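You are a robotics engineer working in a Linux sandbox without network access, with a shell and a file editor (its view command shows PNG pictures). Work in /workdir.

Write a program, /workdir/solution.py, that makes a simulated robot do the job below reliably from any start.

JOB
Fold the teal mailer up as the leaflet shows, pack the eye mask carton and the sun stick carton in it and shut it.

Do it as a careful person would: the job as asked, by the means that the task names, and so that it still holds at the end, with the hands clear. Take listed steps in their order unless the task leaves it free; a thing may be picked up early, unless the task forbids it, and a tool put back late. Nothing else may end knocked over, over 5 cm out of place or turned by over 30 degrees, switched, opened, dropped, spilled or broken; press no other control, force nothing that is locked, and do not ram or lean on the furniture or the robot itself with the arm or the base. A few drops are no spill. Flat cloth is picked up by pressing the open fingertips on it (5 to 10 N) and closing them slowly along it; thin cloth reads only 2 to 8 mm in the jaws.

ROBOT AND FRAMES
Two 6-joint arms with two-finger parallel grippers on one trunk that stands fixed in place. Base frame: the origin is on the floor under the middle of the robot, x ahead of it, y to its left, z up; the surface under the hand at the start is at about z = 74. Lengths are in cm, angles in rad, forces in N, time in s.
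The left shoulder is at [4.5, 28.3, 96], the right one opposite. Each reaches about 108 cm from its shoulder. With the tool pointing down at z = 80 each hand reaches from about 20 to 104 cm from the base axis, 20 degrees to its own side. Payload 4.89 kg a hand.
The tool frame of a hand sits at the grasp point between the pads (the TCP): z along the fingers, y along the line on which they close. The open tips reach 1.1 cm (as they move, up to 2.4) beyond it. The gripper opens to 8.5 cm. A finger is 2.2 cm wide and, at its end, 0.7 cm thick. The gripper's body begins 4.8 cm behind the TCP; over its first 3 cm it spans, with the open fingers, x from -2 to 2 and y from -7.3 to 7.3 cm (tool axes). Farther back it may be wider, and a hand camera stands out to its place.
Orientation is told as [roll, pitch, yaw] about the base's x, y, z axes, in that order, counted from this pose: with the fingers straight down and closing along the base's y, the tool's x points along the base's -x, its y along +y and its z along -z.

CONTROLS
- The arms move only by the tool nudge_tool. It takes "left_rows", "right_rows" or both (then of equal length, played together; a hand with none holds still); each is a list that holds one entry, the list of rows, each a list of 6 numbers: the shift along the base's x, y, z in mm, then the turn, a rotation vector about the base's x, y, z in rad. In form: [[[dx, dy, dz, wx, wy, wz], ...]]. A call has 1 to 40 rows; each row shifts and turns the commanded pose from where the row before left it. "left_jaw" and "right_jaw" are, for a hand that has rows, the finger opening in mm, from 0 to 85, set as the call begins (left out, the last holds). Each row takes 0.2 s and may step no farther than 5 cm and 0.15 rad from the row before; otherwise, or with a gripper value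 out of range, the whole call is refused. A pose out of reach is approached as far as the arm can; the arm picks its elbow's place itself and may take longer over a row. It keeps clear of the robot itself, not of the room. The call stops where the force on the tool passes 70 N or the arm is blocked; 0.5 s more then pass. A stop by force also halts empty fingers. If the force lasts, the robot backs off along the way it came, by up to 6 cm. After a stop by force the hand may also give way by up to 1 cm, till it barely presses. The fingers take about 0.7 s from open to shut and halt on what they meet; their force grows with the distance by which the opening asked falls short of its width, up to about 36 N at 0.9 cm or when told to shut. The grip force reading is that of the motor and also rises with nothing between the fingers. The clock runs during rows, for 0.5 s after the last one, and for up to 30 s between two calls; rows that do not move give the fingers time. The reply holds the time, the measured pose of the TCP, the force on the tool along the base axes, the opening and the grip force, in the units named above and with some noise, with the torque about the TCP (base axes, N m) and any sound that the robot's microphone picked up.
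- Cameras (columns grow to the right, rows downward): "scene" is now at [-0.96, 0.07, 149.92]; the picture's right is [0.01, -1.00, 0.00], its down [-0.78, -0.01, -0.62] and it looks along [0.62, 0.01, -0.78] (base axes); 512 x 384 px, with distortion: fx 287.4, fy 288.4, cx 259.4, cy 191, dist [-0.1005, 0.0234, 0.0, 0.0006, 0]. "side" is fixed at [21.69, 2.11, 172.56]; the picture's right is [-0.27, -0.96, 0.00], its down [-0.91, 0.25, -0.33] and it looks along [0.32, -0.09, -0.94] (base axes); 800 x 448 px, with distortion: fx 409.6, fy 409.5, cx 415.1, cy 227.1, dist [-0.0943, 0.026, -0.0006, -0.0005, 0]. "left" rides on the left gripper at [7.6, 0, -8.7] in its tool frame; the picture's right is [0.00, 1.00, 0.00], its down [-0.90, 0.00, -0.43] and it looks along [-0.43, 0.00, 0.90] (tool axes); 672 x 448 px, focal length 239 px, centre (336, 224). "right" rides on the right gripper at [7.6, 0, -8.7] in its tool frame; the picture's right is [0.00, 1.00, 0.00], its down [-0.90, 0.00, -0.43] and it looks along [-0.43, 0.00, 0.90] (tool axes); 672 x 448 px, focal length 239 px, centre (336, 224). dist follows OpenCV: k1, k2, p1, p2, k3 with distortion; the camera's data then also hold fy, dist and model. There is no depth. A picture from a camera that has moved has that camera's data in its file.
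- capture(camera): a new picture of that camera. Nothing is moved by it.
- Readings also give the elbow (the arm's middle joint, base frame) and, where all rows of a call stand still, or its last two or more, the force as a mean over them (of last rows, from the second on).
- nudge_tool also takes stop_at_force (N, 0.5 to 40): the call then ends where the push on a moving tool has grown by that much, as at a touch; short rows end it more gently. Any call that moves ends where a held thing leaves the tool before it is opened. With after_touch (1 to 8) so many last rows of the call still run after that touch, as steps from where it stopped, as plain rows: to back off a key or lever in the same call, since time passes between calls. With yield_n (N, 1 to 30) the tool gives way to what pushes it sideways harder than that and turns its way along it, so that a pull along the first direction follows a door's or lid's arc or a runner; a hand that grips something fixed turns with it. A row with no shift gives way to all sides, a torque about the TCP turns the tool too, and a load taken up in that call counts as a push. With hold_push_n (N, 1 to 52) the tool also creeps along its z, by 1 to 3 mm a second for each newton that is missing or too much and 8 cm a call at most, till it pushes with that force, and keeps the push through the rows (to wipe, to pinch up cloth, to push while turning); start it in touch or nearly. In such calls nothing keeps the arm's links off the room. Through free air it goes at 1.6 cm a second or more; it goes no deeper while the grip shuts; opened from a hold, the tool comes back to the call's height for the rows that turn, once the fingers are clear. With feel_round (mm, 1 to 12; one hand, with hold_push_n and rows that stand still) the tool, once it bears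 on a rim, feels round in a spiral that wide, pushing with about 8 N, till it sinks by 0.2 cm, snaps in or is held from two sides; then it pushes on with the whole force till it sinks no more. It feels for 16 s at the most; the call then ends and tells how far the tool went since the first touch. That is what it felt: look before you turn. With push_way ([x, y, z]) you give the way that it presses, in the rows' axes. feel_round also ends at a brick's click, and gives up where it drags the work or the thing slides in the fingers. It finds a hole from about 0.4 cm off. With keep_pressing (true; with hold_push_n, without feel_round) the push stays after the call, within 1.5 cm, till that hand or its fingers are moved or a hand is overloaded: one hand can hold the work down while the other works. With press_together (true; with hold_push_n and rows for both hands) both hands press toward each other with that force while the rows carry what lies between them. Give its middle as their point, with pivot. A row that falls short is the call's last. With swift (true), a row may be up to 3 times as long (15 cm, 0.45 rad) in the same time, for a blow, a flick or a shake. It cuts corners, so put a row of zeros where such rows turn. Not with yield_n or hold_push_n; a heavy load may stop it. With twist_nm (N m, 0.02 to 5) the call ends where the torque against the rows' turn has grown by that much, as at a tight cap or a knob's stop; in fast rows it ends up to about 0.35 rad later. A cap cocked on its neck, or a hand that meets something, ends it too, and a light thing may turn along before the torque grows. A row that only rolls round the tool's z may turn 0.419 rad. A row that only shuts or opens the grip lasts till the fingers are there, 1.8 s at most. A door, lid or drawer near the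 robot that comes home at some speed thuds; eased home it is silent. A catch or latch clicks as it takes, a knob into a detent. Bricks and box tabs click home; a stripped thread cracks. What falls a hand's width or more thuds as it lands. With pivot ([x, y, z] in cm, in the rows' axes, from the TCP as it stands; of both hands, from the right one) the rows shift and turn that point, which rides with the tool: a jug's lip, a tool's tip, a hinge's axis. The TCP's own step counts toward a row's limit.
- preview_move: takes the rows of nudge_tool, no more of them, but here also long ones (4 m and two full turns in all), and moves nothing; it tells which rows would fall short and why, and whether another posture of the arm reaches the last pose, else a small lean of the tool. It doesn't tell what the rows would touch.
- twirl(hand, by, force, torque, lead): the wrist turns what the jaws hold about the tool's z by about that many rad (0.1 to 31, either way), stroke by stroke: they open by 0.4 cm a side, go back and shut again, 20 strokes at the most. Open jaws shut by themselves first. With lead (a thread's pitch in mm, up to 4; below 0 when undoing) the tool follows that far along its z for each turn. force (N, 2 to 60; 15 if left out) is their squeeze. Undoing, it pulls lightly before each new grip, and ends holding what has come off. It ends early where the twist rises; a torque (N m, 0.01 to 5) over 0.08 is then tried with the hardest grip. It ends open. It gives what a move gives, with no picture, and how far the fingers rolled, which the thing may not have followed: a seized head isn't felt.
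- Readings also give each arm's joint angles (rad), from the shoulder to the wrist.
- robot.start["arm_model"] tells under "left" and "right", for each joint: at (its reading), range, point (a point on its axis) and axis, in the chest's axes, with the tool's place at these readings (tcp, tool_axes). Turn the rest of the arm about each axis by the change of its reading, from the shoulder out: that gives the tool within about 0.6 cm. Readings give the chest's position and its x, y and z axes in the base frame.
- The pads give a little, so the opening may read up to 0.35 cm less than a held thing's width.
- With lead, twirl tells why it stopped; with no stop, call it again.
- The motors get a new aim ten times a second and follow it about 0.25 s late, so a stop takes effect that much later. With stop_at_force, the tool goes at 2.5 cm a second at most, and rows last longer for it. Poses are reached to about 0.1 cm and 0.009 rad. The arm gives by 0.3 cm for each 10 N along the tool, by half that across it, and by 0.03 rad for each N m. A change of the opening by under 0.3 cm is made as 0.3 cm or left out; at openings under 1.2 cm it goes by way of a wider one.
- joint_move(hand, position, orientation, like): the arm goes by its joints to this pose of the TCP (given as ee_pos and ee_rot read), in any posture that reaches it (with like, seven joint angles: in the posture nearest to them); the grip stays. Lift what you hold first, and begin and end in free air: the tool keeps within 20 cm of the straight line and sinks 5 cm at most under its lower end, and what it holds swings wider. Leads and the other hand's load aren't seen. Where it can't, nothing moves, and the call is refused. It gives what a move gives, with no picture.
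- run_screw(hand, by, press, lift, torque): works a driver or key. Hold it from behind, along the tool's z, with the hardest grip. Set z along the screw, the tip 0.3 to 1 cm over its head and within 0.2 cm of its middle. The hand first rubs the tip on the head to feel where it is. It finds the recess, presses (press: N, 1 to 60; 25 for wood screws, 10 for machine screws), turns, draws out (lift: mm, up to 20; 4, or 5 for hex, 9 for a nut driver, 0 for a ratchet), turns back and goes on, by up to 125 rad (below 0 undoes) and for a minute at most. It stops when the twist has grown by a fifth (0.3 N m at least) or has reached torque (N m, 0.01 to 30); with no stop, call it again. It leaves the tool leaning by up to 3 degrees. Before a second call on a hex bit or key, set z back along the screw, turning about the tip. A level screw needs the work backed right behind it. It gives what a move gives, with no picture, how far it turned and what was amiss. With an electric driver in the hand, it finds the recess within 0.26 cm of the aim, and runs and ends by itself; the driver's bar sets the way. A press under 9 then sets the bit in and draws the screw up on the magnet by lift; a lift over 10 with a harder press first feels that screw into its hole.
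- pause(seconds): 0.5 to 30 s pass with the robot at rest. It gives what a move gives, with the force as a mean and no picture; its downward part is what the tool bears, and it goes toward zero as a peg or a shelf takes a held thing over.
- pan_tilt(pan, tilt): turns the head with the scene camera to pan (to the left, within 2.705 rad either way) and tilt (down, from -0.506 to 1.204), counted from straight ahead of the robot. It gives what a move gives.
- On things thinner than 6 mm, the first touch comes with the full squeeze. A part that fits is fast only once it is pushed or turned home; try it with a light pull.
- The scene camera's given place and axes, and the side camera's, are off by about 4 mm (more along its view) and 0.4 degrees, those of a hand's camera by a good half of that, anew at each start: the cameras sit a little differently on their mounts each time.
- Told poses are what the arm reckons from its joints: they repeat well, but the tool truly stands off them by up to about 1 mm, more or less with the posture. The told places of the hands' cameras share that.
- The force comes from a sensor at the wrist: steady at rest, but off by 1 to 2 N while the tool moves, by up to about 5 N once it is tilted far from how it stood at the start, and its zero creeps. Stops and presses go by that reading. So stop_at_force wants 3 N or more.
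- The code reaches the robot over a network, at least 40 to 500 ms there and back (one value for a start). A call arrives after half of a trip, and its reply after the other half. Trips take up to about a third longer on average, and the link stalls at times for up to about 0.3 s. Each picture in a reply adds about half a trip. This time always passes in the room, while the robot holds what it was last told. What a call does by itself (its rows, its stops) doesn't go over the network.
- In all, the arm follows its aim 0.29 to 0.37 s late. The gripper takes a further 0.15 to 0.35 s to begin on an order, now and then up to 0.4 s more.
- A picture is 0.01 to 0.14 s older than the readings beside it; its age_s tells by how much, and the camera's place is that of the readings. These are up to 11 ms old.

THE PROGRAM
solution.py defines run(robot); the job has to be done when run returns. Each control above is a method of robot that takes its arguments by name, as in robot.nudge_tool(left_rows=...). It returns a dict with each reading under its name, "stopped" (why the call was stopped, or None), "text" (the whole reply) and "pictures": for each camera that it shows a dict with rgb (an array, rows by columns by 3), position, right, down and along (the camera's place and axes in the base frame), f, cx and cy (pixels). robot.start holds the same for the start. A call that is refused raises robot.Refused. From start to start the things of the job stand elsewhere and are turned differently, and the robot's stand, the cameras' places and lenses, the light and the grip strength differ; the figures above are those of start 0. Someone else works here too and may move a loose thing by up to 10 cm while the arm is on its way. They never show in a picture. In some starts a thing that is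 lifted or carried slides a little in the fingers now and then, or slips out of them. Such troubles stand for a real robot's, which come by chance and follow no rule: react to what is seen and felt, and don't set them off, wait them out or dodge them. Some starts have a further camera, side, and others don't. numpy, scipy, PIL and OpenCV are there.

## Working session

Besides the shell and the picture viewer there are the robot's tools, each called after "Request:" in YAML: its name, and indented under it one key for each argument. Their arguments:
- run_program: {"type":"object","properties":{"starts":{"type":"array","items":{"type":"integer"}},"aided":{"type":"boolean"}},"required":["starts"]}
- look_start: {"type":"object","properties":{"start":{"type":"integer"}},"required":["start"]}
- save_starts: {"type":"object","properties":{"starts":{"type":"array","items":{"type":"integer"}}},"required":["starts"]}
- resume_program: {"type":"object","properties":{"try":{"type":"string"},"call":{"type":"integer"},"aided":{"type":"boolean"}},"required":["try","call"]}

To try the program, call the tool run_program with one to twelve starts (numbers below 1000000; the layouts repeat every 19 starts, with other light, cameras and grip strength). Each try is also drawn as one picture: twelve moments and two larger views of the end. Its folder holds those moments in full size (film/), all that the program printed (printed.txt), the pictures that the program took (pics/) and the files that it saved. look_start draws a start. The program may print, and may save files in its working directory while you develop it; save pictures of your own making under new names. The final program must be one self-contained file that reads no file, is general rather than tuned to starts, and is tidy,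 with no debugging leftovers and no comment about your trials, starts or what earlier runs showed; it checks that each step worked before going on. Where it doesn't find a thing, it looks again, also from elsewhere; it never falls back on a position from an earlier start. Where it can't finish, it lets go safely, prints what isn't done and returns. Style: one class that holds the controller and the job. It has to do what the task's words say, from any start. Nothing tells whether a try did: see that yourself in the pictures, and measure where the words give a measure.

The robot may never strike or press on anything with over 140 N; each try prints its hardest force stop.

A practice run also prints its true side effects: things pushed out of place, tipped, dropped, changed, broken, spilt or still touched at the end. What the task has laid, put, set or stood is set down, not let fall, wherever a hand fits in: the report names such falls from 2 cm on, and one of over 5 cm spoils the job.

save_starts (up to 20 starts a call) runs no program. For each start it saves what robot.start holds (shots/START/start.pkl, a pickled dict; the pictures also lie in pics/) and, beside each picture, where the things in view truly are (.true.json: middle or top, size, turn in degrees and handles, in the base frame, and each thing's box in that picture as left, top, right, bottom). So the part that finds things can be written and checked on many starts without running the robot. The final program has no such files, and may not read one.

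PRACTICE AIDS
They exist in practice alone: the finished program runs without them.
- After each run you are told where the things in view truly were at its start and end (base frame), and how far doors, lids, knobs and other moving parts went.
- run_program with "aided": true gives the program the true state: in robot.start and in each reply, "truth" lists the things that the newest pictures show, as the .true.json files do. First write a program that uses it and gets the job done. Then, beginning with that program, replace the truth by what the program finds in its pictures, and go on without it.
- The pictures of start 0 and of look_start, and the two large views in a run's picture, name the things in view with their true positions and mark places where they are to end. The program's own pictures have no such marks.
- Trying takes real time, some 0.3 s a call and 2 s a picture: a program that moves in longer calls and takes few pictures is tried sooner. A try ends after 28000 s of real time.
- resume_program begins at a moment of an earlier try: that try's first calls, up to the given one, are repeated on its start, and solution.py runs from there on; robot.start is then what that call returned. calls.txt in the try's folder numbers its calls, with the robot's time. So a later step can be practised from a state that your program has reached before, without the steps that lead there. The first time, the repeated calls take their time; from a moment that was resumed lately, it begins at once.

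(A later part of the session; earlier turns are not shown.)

```bash
cd /workdir && cat p3.py
```

```text
    # ---- Handling the cartons ----

    def carton_gap(self, name, points):
        """How far places on the table are from a carton."""
        x, y, yaw = self.cartons[name]
        local = abs((points[..., :2] - (x, y)) @ turn(Z, yaw)[:2, :2]) - np.array(CARTONS[name][1:]) / 2
        return np.linalg.norm(np.maximum(local, 0), axis=-1)

    def seek_carton(self, name):
        if not any(self.find_carton(name, views) for views in self.look_over_table()):
            raise RuntimeError(f'the {name} could not be found')

    def over_carton(self, name, place, roll, height):
        """The TCP's pose when the carton in the jaws has its bottom at this height over the table."""
        tip, tool = opened([*place[:2], self.pose[2] + height + .8], turn(Z, roll) @ DOWN, CARTONS[name][2])
        return tip + TIP * Z, tool

    def pick_up(self, name):
        """Takes a carton by its long sides, after a last look from just above it. Gives the hand."""
        width = CARTONS[name][2]
        for _ in range(6):
            place = self.cartons[name]
            k = 1 if place[1] < self.pose[1] else -1
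            tcp, tool = self.over_carton(name, place, 50 * k + wrap(place[2] - 50 * k, 180), 6)
            above = [(np.r_[tcp[:2], self.aim[k][0][2]], tool)] if self.aim[k][0][2] > tcp[2] + 5 else []
            self.move({k: above + [(tcp, tool)]}, {k: min(8.5, width + 3.5)})
            if not self.find_carton(name, [self.view(k)]):
                self.seek_carton(name)
                continue
            change = self.cartons[name] - place
            if np.linalg.norm(change[:2]) > 1.5 or abs(wrap(change[2], 180)) > 10:
                continue
            place, roll = self.cartons[name], 50 * k + wrap(place[2] - 50 * k, 180) + wrap(change[2], 180)
            self.move({k: [self.over_carton(name, place, roll, height) for height in (2.5, 0)]}, step=2)
            self.jaw(k, width - .5)
            if abs(self.width(k) - width) < .4:
                self.carrying = k
                return k
            self.jaw(k, min(8.5, width + 3.5))
            self.move({k: [self.over_carton(name, place, roll, 6)]})
        raise RuntimeError(f'the {name} could not be gripped')

    def carry(self, name, k, path, **pace):
        """Carries the carton along TCP poses. If it gets lost, opens the jaws and says False."""
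        try:
            self.move({k: path}, **pace)
            if abs(self.width(k) - CARTONS[name][2]) < .4:
                return True
        except RuntimeError as stop:
            if 'held thing' not in str(stop):
                raise
        self.carrying = None
        return False

    def set_aside(self, name, swept):
        """Moves a carton to the nearest bare place that is well clear of the blank's way."""
        room = np.hypot(*CARTONS[name][1:]) / 2
        for _ in range(3):
            k = self.pick_up(name)
            place = self.cartons[name]
            spare = np.min([distance_to(swept) * CELL - room - 3.5, distance_to(self.clutter) * CELL - room - 3,
                            distance_to(~self.table) * CELL - room - 2.5,
                            *(self.carton_gap(other, GRID) - room - 4 for other in CARTONS if other != name),
                            88 - self.stretch(k, GRID), k * (self.pose[1] - GRID[..., 1])], axis=0)
            merit = 20 * np.minimum(spare, 0) - np.linalg.norm(GRID - place[:2], axis=-1)
            spot = GRID.reshape(-1, 2)[merit.argmax()]
            roll = math.degrees(self.coordinates(k, *self.aim[k])[-1])
            path = [self.over_carton(name, place, roll, 2.2), self.over_carton(name, spot, 0, 2.2)]
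            if self.carry(name, k, path, step=3) and self.carry(name, k, [self.over_carton(name, spot, 0, 0)], step=.6):
                self.carrying = None
                self.jaw(k, min(8.5, CARTONS[name][2] + 2))
                self.move({k: [self.over_carton(name, spot, 0, 9)]})
                if self.find_carton(name, [self.view(k)]):
                    return
            self.seek_carton(name)
        raise RuntimeError(f'the {name} could not be set aside')

    # ---- Putting the blank at the table's edge, where fingers can get under its flaps ----

    @staticmethod
    def stretch(k, points):
        """How far places are from the axis about which this arm swings."""
        return np.linalg.norm(points[..., :2] - (6, -42 * k), axis=-1)

    @staticmethod
    def sweep(poses):
        """The part of the table map that the flat blank covers in these poses."""
        covered = np.zeros(GRID.shape[:2], np.uint8)
        for polygon in panels({}):
            for corners in placed(polygon, poses):
                cv2.fillPoly(covered, [np.rint((corners[:, 1::-1] - GRID[0, 0, ::-1]) / CELL).astype(np.int32)], 1)
        return covered > 0

    def inset(self, points):
        """How far places are behind the table's front edge."""
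        return points[..., 0] - self.edge[0] - self.edge[1] * points[..., 1]

    def folding_place(self, y):
        return np.array([self.edge[0] + self.edge[1] * y + INSET, y, self.pose[2],
                         self.pose[3] + wrap(-90 - math.degrees(math.atan(self.edge[1])) - self.pose[3])])

    @staticmethod
    def cage(yaw):
        """The two opposite inner corners of the blank that lie most to the left and the right."""
        corner = min((CORNER * (i, j, 1) for i in HANDS for j in HANDS), key=lambda c: (turn(Z, yaw) @ c)[1])
        return {k: k * corner for k in HANDS}

    def plan_slide(self):
        """Poses that lead the blank to its folding place clear of other things, and of the cartons if they can.

        Gives them, how many of them make the next stroke, and the corners to hold in it."""
        first, square = self.pose, self.folding_place(0)[3]
        regrip = square + math.copysign(88, first[3] - square) if abs(first[3] - square) > 98 else square
        cages = self.cage((first[3] + regrip) / 2), self.cage((regrip + square) / 2)
        outline = np.vstack([along_outline(p, 3) @ p for p in panels({})])
        outline = outline[np.maximum(abs(outline[:, 0]) - 9.4, abs(outline[:, 1] - 5) - 15.5) > 0]
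        room = distance_to(self.clutter) * CELL
        leeway = np.clip(1.2 * (self.edge[0] - 37), 1, 12)

        def poses(plan):
            goal = self.folding_place(np.clip(plan[0], -leeway, leeway))
            last = goal + (RUN_UP, 0, 0, 0)
            shares = np.sort(np.clip(plan[1:3] / 30 + (.3, .7), 0, 1))
            bends = [first + (last - first) * share + (*offset, 0, 0) for share, offset in zip(shares, (plan[3:5], plan[5:]))]
            keys = [first, *bends, last]
            return np.vstack([*(np.linspace(a, b, 12, endpoint=False) for a, b in zip(keys, keys[1:])), last, goal])

        def costs(paths):
            points = placed(outline, paths)
            early = (abs(paths[:, :-1, 3:] - square) > abs(regrip - square))
            tight = np.maximum(0, 3 - np.where(on_map(self.table, points), on_map(room, points), 3)).max(-1)[:, :-1]
            tight += np.maximum(0, 7 - self.inset(placed([(0, 5, 0)], paths[:, :-1])[:, :, 0]))
            for k in HANDS:
                finger = np.where(early, *(placed([1.12 * cage[k]], paths[:, :-1])[:, :, 0] for cage in cages))
                tight += np.maximum(0, 2 - self.inset(finger)) + np.maximum(0, self.stretch(k, finger) - 88)
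                tight += np.maximum(0, 7 - on_map(room, finger)) / 3
            gaps = np.array([self.carton_gap(name, points).min(-1) for name in CARTONS])
            in_way = (gaps.min(-1) < 2) | (gaps[..., -1] < 3.5)
            length = np.linalg.norm(np.diff(paths[..., :2], axis=1), axis=-1).sum(-1)
            return 10 * tight.sum(-1) + 40 * in_way.sum(0) + length + abs(paths[:, -1, 1]), in_way

        random, best = np.random.default_rng(0), np.zeros(7)
        for spread in (9, 9, 6, 4, 2.5, 1.5):
            plans = best + spread * random.normal(size=(300, 7)) * np.linspace(0, 1.3, 300)[:, None]
            cost, in_way = costs(np.array([poses(plan) for plan in plans]))
            best, blocked = plans[cost.argmin()], in_way[:, cost.argmin()]
        path = poses(best)
        count = len(path) - 1 if regrip == square else 1 + np.argmax(abs(path[:, 3] - square) <= 88)
        return path, count, cages[0], [name for name, hit in zip(CARTONS, blocked) if hit]

    def stroke(self, corners, path):
        """Slides the blank through poses with a fingertip in each of two inner corners.

        Says False, with the blank untouched, if it no longer lies at the first pose."""
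        tool = lean(0, 0, 90 * round((180 - (path[0][3] + path[-1][3]) / 2) / 90))
        table = {k: self.pose[2] for k in HANDS}

        def lead(stations, **pace):
            paths = {k: [] for k in HANDS}
            for pose, gap, height in stations:
                for k, corner in corners.items():
                    tip = corner + np.sign(corner) * (bulge(tool, X) + gap, bulge(tool, Y) + gap, 0)
                    paths[k].append((np.r_[placed([tip], pose)[0, :2], table[k] + height + TIP], turn(Z, pose[3]) @ tool))
            self.move(paths, {k: 0 for k in HANDS}, **pace)

        lead([(path[0], 1.2, 20), (path[0], 1.2, 5)])
        if not self.locate(self.views(), {}, 0, 0) or np.linalg.norm((self.pose - path[0]) / (1, 1, 1, 2)) > 2:
            return False
        lead([(self.pose, 1.2, 1)])
        unloaded = {k: self.load(k) for k in HANDS}
        for _ in range(8):
            lead([(self.pose, 1.2, -.2)], step=.6)
            short = [k for k in HANDS if self.load(k) - unloaded[k] < 2]
            table.update({k: table[k] - .15 if k in short else self.measured(k)[0][2] - TIP for k in HANDS})
            if not short:
                break
        if short or abs(table[-1] - table[1]) > .27:
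            return False
        self.pose[2] = (table[-1] + table[1]) / 2
        lead([(self.pose, 1.2, -.12), (self.pose, .05, -.12)], step=.5)
        lead([(pose, .05, -.12) for pose in path[1:]], step=1.5, swing=.09)
        self.pose = np.r_[path[-1][:2], self.pose[2], path[-1][3]]
        tips = {k: self.to_mailer(*self.measured(k))[0] for k in HANDS}
        lead([(self.pose, .6, .2), (self.pose, .8, 3)], step=1)
        if corners[-1][1] == corners[1][1]:
            lag = (tips[-1] + tips[1]) / 2 - (0, CORNER[1] + bulge(tool, Y), 0)
            self.pose[:2] = placed([lag], self.pose)[0, :2]
            self.pose[3] += math.degrees((tips[1] - tips[-1])[1] / (tips[1] - tips[-1])[0])
        return True

    def calibrate(self, views):
        """Corrects the cameras' told places by the blank, whose pose the fingers have just felt."""
        fits = [self.fit_mailer([view], self.pose, {}) for view in views]
        if any(misfit > .2 or np.linalg.norm((pose - self.pose) / (1, 1, 1, 2)) > 1.3 for pose, _, misfit in fits):
            return False
        for k, view, (pose, _, _) in zip(HANDS, views, fits):
            self.camera_error[k][:2] += (self.pose - pose)[:2]
            view['eye'][:2] += (self.pose - pose)[:2]
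        return True

    def place_blank(self):
        self.survey()
        for _ in range(9):
            goal = self.folding_place(self.pose[1])
            path, count, corners, in_way = self.plan_slide()
            lined_up = abs(goal[3] - self.pose[3]) < 5 and abs(goal[1] - path[-1][1]) < 3 and self.pose[0] > goal[0]
            if lined_up:
                path, corners = [self.pose, goal], {k: CORNER * (k, 1, 1) for k in HANDS}
            for name in in_way:
                self.set_aside(name, self.sweep(path))
            if not self.stroke(corners, path[:count]):
                self.survey()
                continue
            views = self.look_at_mailer()
            if lined_up and self.calibrate(views) and self.find_edge(views, 2) and abs(self.inset(self.pose) - INSET) < .8:
                return
            if not self.locate(views, {}):
                self.survey()
        raise RuntimeError("the blank could not be slid to the table's edge")
```

```bash
cd /workdir && cat p4.py
```

```text
    # ---- Folding. Card springs back by about half, so each crease is bent far past its place. ----

    @staticmethod
    def behind_wall(e, angle, x, radius, tool, depth, gap=0.):
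        """Fingers on the outside of the back (e = 1) or front (e = -1) wall, raised by angle."""
        point = np.array([x, e * (4.9 + radius * cos(angle)), .15 + radius * sin(angle)])
        return levering(point, np.array([0, e * sin(angle), -cos(angle)]), tool, depth, gap)

    def raise_back_wall(self):
        """The left hand rocks the blank over the table's edge, so that the right gets under the lid."""
        holder, lifter, edge = lean(15, 180, 0), lean(50, 25, 205), -self.inset(self.pose)

        def rock(angle, height):
            return opened(np.array([-1, edge, 0]) + turn(X, angle) @ Z * (.58 + height), turn(X, angle) @ holder, 4.6)

        def lift(angle, x=7.7, radius=18):
            return self.behind_wall(1, angle, x, radius, lifter, 3.2)

        under = lift(25, radius=18.3)[0]
        self.go_both([((-8, edge, 12), holder), rock(0, 1.5)],
                     [((14, 22.3, 14), lean(10, 0, 230)), (under + (6, 2.5, 0), lifter)], {-1: 4.6, 1: 0})
        self.go_both([rock(0, -.6), rock(20, -.6)], [(under + (5, 2, -2), lifter)], step=.7, swing=.07)
        self.go(1, (under - 2 * Z, lifter), (under, lifter), step=2)
        self.go(-1, rock(10, -.8), rock(-1.5, -1.2), step=.5, swing=.06)
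        self.go(1, *map(lift, (30, 40, 50, 60, 70, 80, 60, 45, 28)), lift(28, 17, 20), step=3)
        self.shift(-1, 3.5 * Z)

    def raise_front_wall(self):
        """The front wall overhangs the table, so the right hand gets under it from the front."""
        holder, lifter = lean(25, 170, 260), lean(28, 270, 360)

        def lift(angle, gap=0.):
            return self.behind_wall(-1, angle, 2.5, 5.92, lifter, np.interp(angle, (90, 140), (1.7, 1.3)), gap)

        self.go_both([touching((-9, 0, 12), holder), touching((-2.5, 2.3, 1.5), holder)],
                     [((14, -10, 16), lifter), ((2.5, -14, 4), lifter)], {-1: 0, 1: 0})
        self.go_both([touching((-2.5, 2.3, -1.1), holder)], [((2.5, -12.6, -1.5), lifter)], step=2)
        self.go(1, lift(0, .3), *map(lift, range(10, 141, 10)), lift(140, -.5), step=1.5)
        self.wait(6)
        self.go(1, *map(lift, (120, 95, 65)), ((8, -10, 9), lifter), step=2)
        self.shift(-1, 9 * Z)

    def bend_back_wall(self):
        """Bends the half-raised back wall over the floor, while the left hand holds the side flap down."""
        holder, lifter, pusher = lean(20, 180, 180), lean(50, 25, 205), lean(20, 50, 250)

        def lift(angle, x=7.7, radius=18):
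            return self.behind_wall(1, angle, x, radius, lifter, 3.2)

        def push(angle, x, radius, share, depth, gap=0.):
            return self.behind_wall(1, angle, x, radius, blend(lifter, pusher, share), depth, gap)

        self.go_both([((-14, 1.6, 9), holder), opened((-16.5, 1.6, 5), holder, 4.6), opened((-16.5, 1.6, 1.5), holder, 4.6)],
                     [((24, 5, 18), lean(10, 0, 250)), lift(26, 17, 20)], {-1: 4.6, 1: 0})
        self.go(-1, opened((-16.5, 1.6, -.35), holder, 4.6), step=.6)
        self.go(1, lift(26), step=2.5)
        self.go(1, *map(lift, range(40, 111, 10)), push(122, 6, 15, .4, 2), push(130, 3, 10, .8, 1),
                push(135, 0, 6, 1, .5), push(140, -1, 5.5, 1, .5, -.3), step=3)
        self.wait(6)
        self.go(1, push(130, 3, 10, .8, 1), push(115, 6, 15, .5, 2), *map(lift, (100, 85, 72)), lift(72, 19, 20), step=3)
        self.shift(-1, 11 * Z)

    def raise_walls(self):
        if self.folds.get('front', 0) < 70:
            self.raise_front_wall()
        self.bend_back_wall()

    def fold_ears(self, k):
        """Bends both ears of one side inward, while the other hand presses on the floor."""
        holder, pusher = lean(14, side(-k, -22), side(-k, -45)), lean(50, side(k, 0), 270)

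        def push(e, angle, gap=0.):
            up, inward = np.array([0, e * cos(83), sin(83)]), np.array([0, -e * sin(83), cos(83)])
            point = (k * 8.98, e * 4.9, .15) + 1.8 * up + 3 * (k * X * cos(angle) + inward * sin(angle))
            return touching(point, pusher, k * X * sin(angle) - inward * cos(angle), .15 + gap)

        way_in = [((-k * 18, -3, 14), holder), ((-k * 6, -.5, 11), holder), touching((-k * 3, .6, 1.5), holder)]
        self.go(-k, *way_in, jaw=0)
        self.go(-k, touching((-k * 3, .6, -1), holder), step=1)
        for e in (1, -1):
            start = push(e, 0, 1.5)[0]
            self.go(k, (start + (k * 9, 0, 7), pusher), (start + (k * 4, 0, .5), pusher), (start, pusher), jaw=0)
            self.go(k, *[push(e, angle) for angle in range(0, 141, 20)], push(e, 140, -.7), step=1.2)
            self.wait(4)
            self.go(k, *[push(e, angle) for angle in (115, 90, 65)], (push(e, 65)[0] + (k * 4, 0, 2), pusher), step=2)
        self.shift(k, (k * 6, 0, 7))
        self.go(-k, *way_in[::-1])

    def grip_side(self, k, y, z, tilt, down):
        """Pinches the ears or the rolled wall of one side from above and presses down a little."""
        tool = lean(tilt, 270, 270)
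        tip = np.array([k * 8.98, y, z])
        self.go(k, opened(tip - 10 * tool[:, 2] + (k * 2, 0, 0), tool, 3.2), opened(tip - 5.5 * tool[:, 2], tool, 3.2), jaw=3.2)
        self.go(k, opened(tip, tool, 3.2), step=2.5)
        if self.load(k) > 12:
            raise RuntimeError(f'the {HANDS[k]} side is not where the jaws expect it')
        self.jaw(k, 0)
        self.go(k, (tip - down * Z, tool), step=.3)

    def release_side(self, k):
        self.jaw(k, 3)
        tip, tool = self.here(k)
        self.shift(k, tool[:, 2] * (8.5 - tip[2]) / tool[2, 2], (k * 9, -1, 4))

    def roll_side(self, k):
        """Raises a side wall, rolls it in over the ears and presses it home till its tab clicks."""
        lifter = lean(35, side(k, 0), side(k, 180))

        def lift(angle, gap=0.):
            edge = np.array([k * (9.32 + 12.3 * cos(angle)), -3.7, .15 + 12.3 * sin(angle)])
            return levering(edge, np.array([k * sin(angle), 0, -cos(angle)]), lifter, np.interp(angle, (0, 30), (1.3, 2.3)), gap)

        def inner_finger(x, z, tilt, width=4):
            tool = turn(X, 5) @ lean(tilt, side(k, 0), 270)
            return opened(np.array([k * x, -.3, z]) + tool[:, 1] * np.sign(tool[0, 1]) * k * (width / 2 + .35), tool, width)

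        def push(angle, off=1.1, width=4):
            return inner_finger(9.32 + 10.3 * cos(angle) + off * sin(angle), .15 + 10.3 * sin(angle) - off * cos(angle), 32, width)

        start, upright, clicks = lift(0, .3)[0], lean(5, 270, 270), self.clicks
        self.go(k, (start + (k * 3, 0, 9), lifter), (start + (k * 2.2, 0, 0), lifter), jaw=0)
        self.go(k, (start, lifter), *map(lift, range(10, 61, 10)), step=1.5)
        self.go(k, push(72, 1.2, 0))
        self.go(k, push(75), push(75), push(80), push(88, .7), step=1, jaw=4)
        self.go(k, inner_finger(8.4, 9.8, 32), inner_finger(7.1, 8.8, 32), inner_finger(6.4, 7.6, 30), inner_finger(5.9, 6, 16), step=1)
        for overdrive in (.55, .75, .9):
            self.go(k, inner_finger(5.7, 3.8, 0), inner_finger(5.8, 1.9, 0), step=.8)
            for width in (2.6, 1.6, .7):
                self.go(k, *[opened((k * (9.4 - width / 2), -.3, 1.9), upright, width)] * 5, jaw=width)
            self.shift(k, -.7 * Z, step=.3)
            self.jaw(k, 3)
            self.go(k, ((k * 9, -.8, 8), upright))
            self.go(k, *[((k * 9, -.8, 7.2), upright)] * 2, jaw=0)
            self.go(k, ((k * 9, -.8, 6.3 - overdrive), upright), step=.5)
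            self.go(k, ((k * 9, -.8, 8.5), upright))
            if self.clicks > clicks:
                return
            self.go(k, *[inner_finger(5.9, 8, 0)] * 3, jaw=4)
        raise RuntimeError(f'the {HANDS[k]} wall did not click home')

    def roll_sides(self):
        """Pinched and pushed down, the left ears stand the front and back walls upright meanwhile."""
        self.grip_side(-1, .05, 2, 5, 1.5)
        self.roll_side(1)
        self.grip_side(1, -1.6, 3, 15, .25)
        self.release_side(-1)
        self.roll_side(-1)
        self.shift(-1, (-9, 0, 3))
        self.shift(1, (0, 8, .1), -.1 * Z, step=1.5)
        self.pose[:3] = placed([8 * Y], self.pose)[0]
        self.release_side(1)

    def fold_wing(self, k):
        """Pushes a wing round with the rear finger, then pinches it nearly flat to the lid."""
        tool, width = lean(62, side(k, 0), side(k, 180)), 5

        def push(angle, gap=0.):
            turned = turn(Z, k * np.interp(angle, (0, 80), (45, 0))) @ tool
            normal, rear = np.array([k * sin(angle), cos(angle), 0]), turned[:, 1] * np.sign(turned[1, 1])
            point = np.array([k * (8.2 + 3.6 * cos(angle)), 5 - 3.6 * sin(angle) - .3 * cos(angle), 9.3])
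            stand_off = 1.1 * abs(turned[:, 0] @ normal) + .35 * abs(rear @ normal) + .15 + gap
            return opened(point + normal * stand_off + rear * (width / 2 + .35), turned, width)

        start, pinch = push(0, 2), [opened((k * 5, 4.4, 9.3), tool, 1.3)] * 4
        self.go(k, (start[0] + (k * 10, -6, 5), tool), (start[0] + (k * 7, 0, 1), tool), start, jaw=width)
        self.go(k, *map(push, (0, 20, 40, 60, 80, 100, 115)), opened((k * 5, 4.4, 9.3), tool, width), step=1.3)
        self.go(k, *pinch, jaw=1.3)
        self.wait(6)
        self.go(k, *pinch, *map(push, (115, 95, 70)), (push(70)[0] + (k * 5, 0, 2), tool), jaw=width, step=1.5)
        self.go(k, ((k * 17, -3, 14), lean(15, 270, 270)))

    @staticmethod
    def on_lid(lid, along, tuck=0., out=0.):
        """The point that lies along the lid from its hinge, and from there out along the tuck flap."""
        return (0, 4.95, 6.07) + turn(X, lid) @ Z * along + turn(X, lid + tuck) @ Z * out

    def fold_tuck(self):
        """Pinches the tuck flap and bends it forward, and by it the lid back, out of the way of packing."""
        tool = lean(20, 0, 0)

        def grip(lid, tuck, out=3.2):
            return self.on_lid(lid, 9.45, tuck, out) + 2.5 * X, turn(X, lid + tuck) @ tool

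        self.go(1, ((17, 0, 24), tool), opened(*grip(-1, 0, 8), 4), jaw=4)
        self.go(1, opened(*grip(-1, 0), 4), step=2.5)
        self.jaw(1, 0)
        self.go(1, *[grip(-7 * i, 10.8 * i) for i in range(1, 11)], *[grip(-70 + 8.25 * i, 108 - 12 * i) for i in range(1, 5)])
        self.jaw(1, 4)
        self.go(1, opened(*grip(-37, 60, 9), 4), ((17, 3, 26), lean(0, 0, 315)))

    def fold_lid_flaps(self):
        for k in HANDS:
            self.grip_side(-k, -1.6, 3, 15, .25)
            self.fold_wing(k)
            if k > 0:
                self.fold_tuck()
            self.release_side(-k)

    def fold(self, action, expected, margin):
        """Does a fold till the pictures show each crease within margin of its expected angle."""
        for _ in range(2):
            before = self.folds
            action()
            views = self.look_at_mailer()
            if self.locate(views, {**before, **expected}):
                if all(abs(self.folds[name] - angle) < margin for name, angle in expected.items()):
                    return
            elif not self.locate(views, before):
                break
        raise RuntimeError('the fold does not look as it should')

    # ---- Packing and shutting ----

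    def is_packed(self, name, views):
        """Whether the carton shows inside the box, near its middle."""
        colour, length, width = CARTONS[name]
        points = placed([(x, y, 3) for x in np.linspace(-7, 7, 29) for y in np.linspace(-4, 4, 17)], self.pose)
        return max(sample(view[colour], self.project(view, points)).sum() for view in views) / 4 > .25 * length * width

    def pack(self, name, height):
        """Carries a carton in over a side wall, in front of the wing, and sets it down at this height."""
        width = CARTONS[name][2]
        for _ in range(4):
            k = self.pick_up(name)
            tcp, tool = self.aim[k]
            lifted = self.to_mailer(tcp + 2.2 * Z, tool)[0]

            def at(x, y, bottom):
                return self.to_base(*opened((x, y, bottom + .8), lean(0, 0, side(k, 0)), width))

            way_in = [at(k * 19, -3.3, 2.2), at(k * 17, -3.3, 7.2), at(0, -3.3, 7.2), at(0, -.3, 7.2)]
            path = [(tcp + 2.2 * Z, tool), at(k * max(19, k * lifted[0]), lifted[1], 2.2), *way_in]
            if self.carry(name, k, path, step=3) and self.carry(name, k, [at(0, -.3, height)], step=1):
                self.carrying = None
                self.jaw(k, width + .3)
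                self.move({k: way_in[:0:-1]})
            views = self.look_at_mailer()
            if not self.locate(views, self.folds):
                break
            if self.is_packed(name, views):
                return
            self.seek_carton(name)
        raise RuntimeError(f'the {name} could not be put in')

    def shut_lid(self):
        """The left hand bears on its side wall; the right, astride lid and tuck flap, steers the flap in."""
        holder, upright, width = lean(38, 180, 270), lean(0, 0, 0), 4.2

        def outside(lid, along, tuck=0., out=0.):
            return self.on_lid(lid, along, tuck, out) + turn(X, lid + tuck) @ Y * .15 - X

        def finger(point, tilt, offset):
            return opened(point + turn(X, -tilt) @ Y * offset, turn(X, -tilt) @ upright, width)

        def behind(lid):
            return finger(outside(lid, 8), 20, width / 2 + .6)

        def astride(lid, tuck):
            front, hinge, direction = outside(lid, 9.45, tuck, 3.2), outside(lid, 0), turn(X, lid) @ Z
            foot = hinge + direction * ((front - hinge) @ direction)
            rear = foot - direction * math.sqrt(width ** 2 - np.sum((front - foot) ** 2))
            tilt = math.degrees(math.atan2((rear - front)[2], (rear - front)[1]))
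            return opened((rear + front) / 2, turn(X, tilt) @ upright, width)

        def press(lid, tilt):
            return finger(outside(lid, 5.6), tilt, -width / 2)

        rest = np.array([-8.65, -1.5, 6.62])
        self.go(-1, (rest + (-6, -2, 5), holder), (rest + 1.2 * Z, holder), jaw=0)
        self.go(-1, (rest - Z, holder), step=.6)
        start, tool = behind(min(-45, self.folds['lid'] - 12))
        self.go(1, ((16, 8, 26), upright), (start + (0, 1, 11), tool), (start + Y, tool), jaw=width)
        self.go(1, *map(behind, (-30, -10, 10, 30, 50, 30, 10, 0)), step=2.5)
        start, tool = astride(12, 58)
        self.go(1, (behind(0)[0] + 4 * Z, tool), (start - 3 * tool[:, 2], tool), step=2.5)
        self.go(1, (start, tool), astride(25, 62), astride(33, 70), step=1.2)
        self.go(1, astride(37, 85), astride(41, 100), astride(45, 109), astride(54, 110), astride(60, 110),
                astride(65, 108), press(66, 0), press(72, 22), step=.7)
        self.shift(-1, (-.5, 0, 2.5), (-8, -2, 5))
        self.go(1, press(98, 20), step=.4)
        self.wait(3)
        self.shift(1, 1.5 * Z, 3 * Z, step=1)
        self.go(1, *[((0, -3, 8), upright)] * 2, jaw=0)
        self.go(1, ((0, -3, 5.6), upright), step=.5)
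        self.wait(4)
        self.shift(1, 2 * Z, 6 * Z, step=1.5)

    # ---- The job ----

    def let_go(self):
        """Sets down what is carried, opens any pinch and lifts both hands clear."""
        self.aim = {k: self.measured(k) for k in HANDS}
        k, self.carrying = self.carrying, None
        if k:
            down = [[0, 0, -5, 0, 0, 0]] * 30
            self.reading = self.robot.nudge_tool(**{HANDS[k] + '_rows': [down]}, stop_at_force=7)
            self.aim = {k: self.measured(k) for k in HANDS}
        for k in HANDS:
            self.jaw(k, min(8.5, self.width(k) + 1))
            tcp, tool = self.aim[k]
            self.move({k: [(tcp - 8 * tool[:, 2] + 2 * Z, tool), (np.r_[tcp[:2] - 8 * tool[:2, 2], self.pose[2] + 32], tool)]})

    def steps(self):
        def both(**angles):
            return {f'{hand} {name.replace("_", " ")}': angle for hand in HANDS.values() for name, angle in angles.items()}

        upright = dict(front=90, back=90, **both(front_ear=90, back_ear=90, outer_wall=90, wall_top=90, inner_wall=90))
        return [
            ("put the blank at the table's edge", self.place_blank),
            ('raise the back wall', lambda: self.fold(self.raise_back_wall, dict(back=42), 15)),
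            ('crease the front and back walls', lambda: self.fold(self.raise_walls, dict(front=84, back=82), 12)),
            *((f'fold the {hand} ears in', lambda k=k, hand=hand: self.fold(
                lambda: self.fold_ears(k), {f'{hand} front ear': 80, f'{hand} back ear': 80}, 25)) for k, hand in HANDS.items()),
            ('roll the side walls in', lambda: self.fold(self.roll_sides, upright, 20)),
            ('fold the wings and the tuck flap', lambda: self.fold(self.fold_lid_flaps, dict(lid=-32, tuck=54, **both(wing=98)), 18)),
            ('pack the eye mask carton', lambda: self.pack('eye mask carton', 1.3)),
            ('pack the sun stick carton', lambda: self.pack('sun stick carton', 2.15)),
            ('shut the lid', lambda: self.fold(self.shut_lid, dict(lid=91, tuck=88), 8))]

    def run(self):
        steps = self.steps()
        try:
            while steps:
                steps[0][1]()
                steps.pop(0)
            print('The mailer is folded, packed and shut.')
        except (RuntimeError, self.robot.Refused) as trouble:
            print(f'Stopped: {trouble}. Not done:', '; '.join(name for name, _ in steps))
            with contextlib.suppress(RuntimeError, self.robot.Refused):
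                self.let_go()


def run(robot):
    MailerPacker(robot).run()
```

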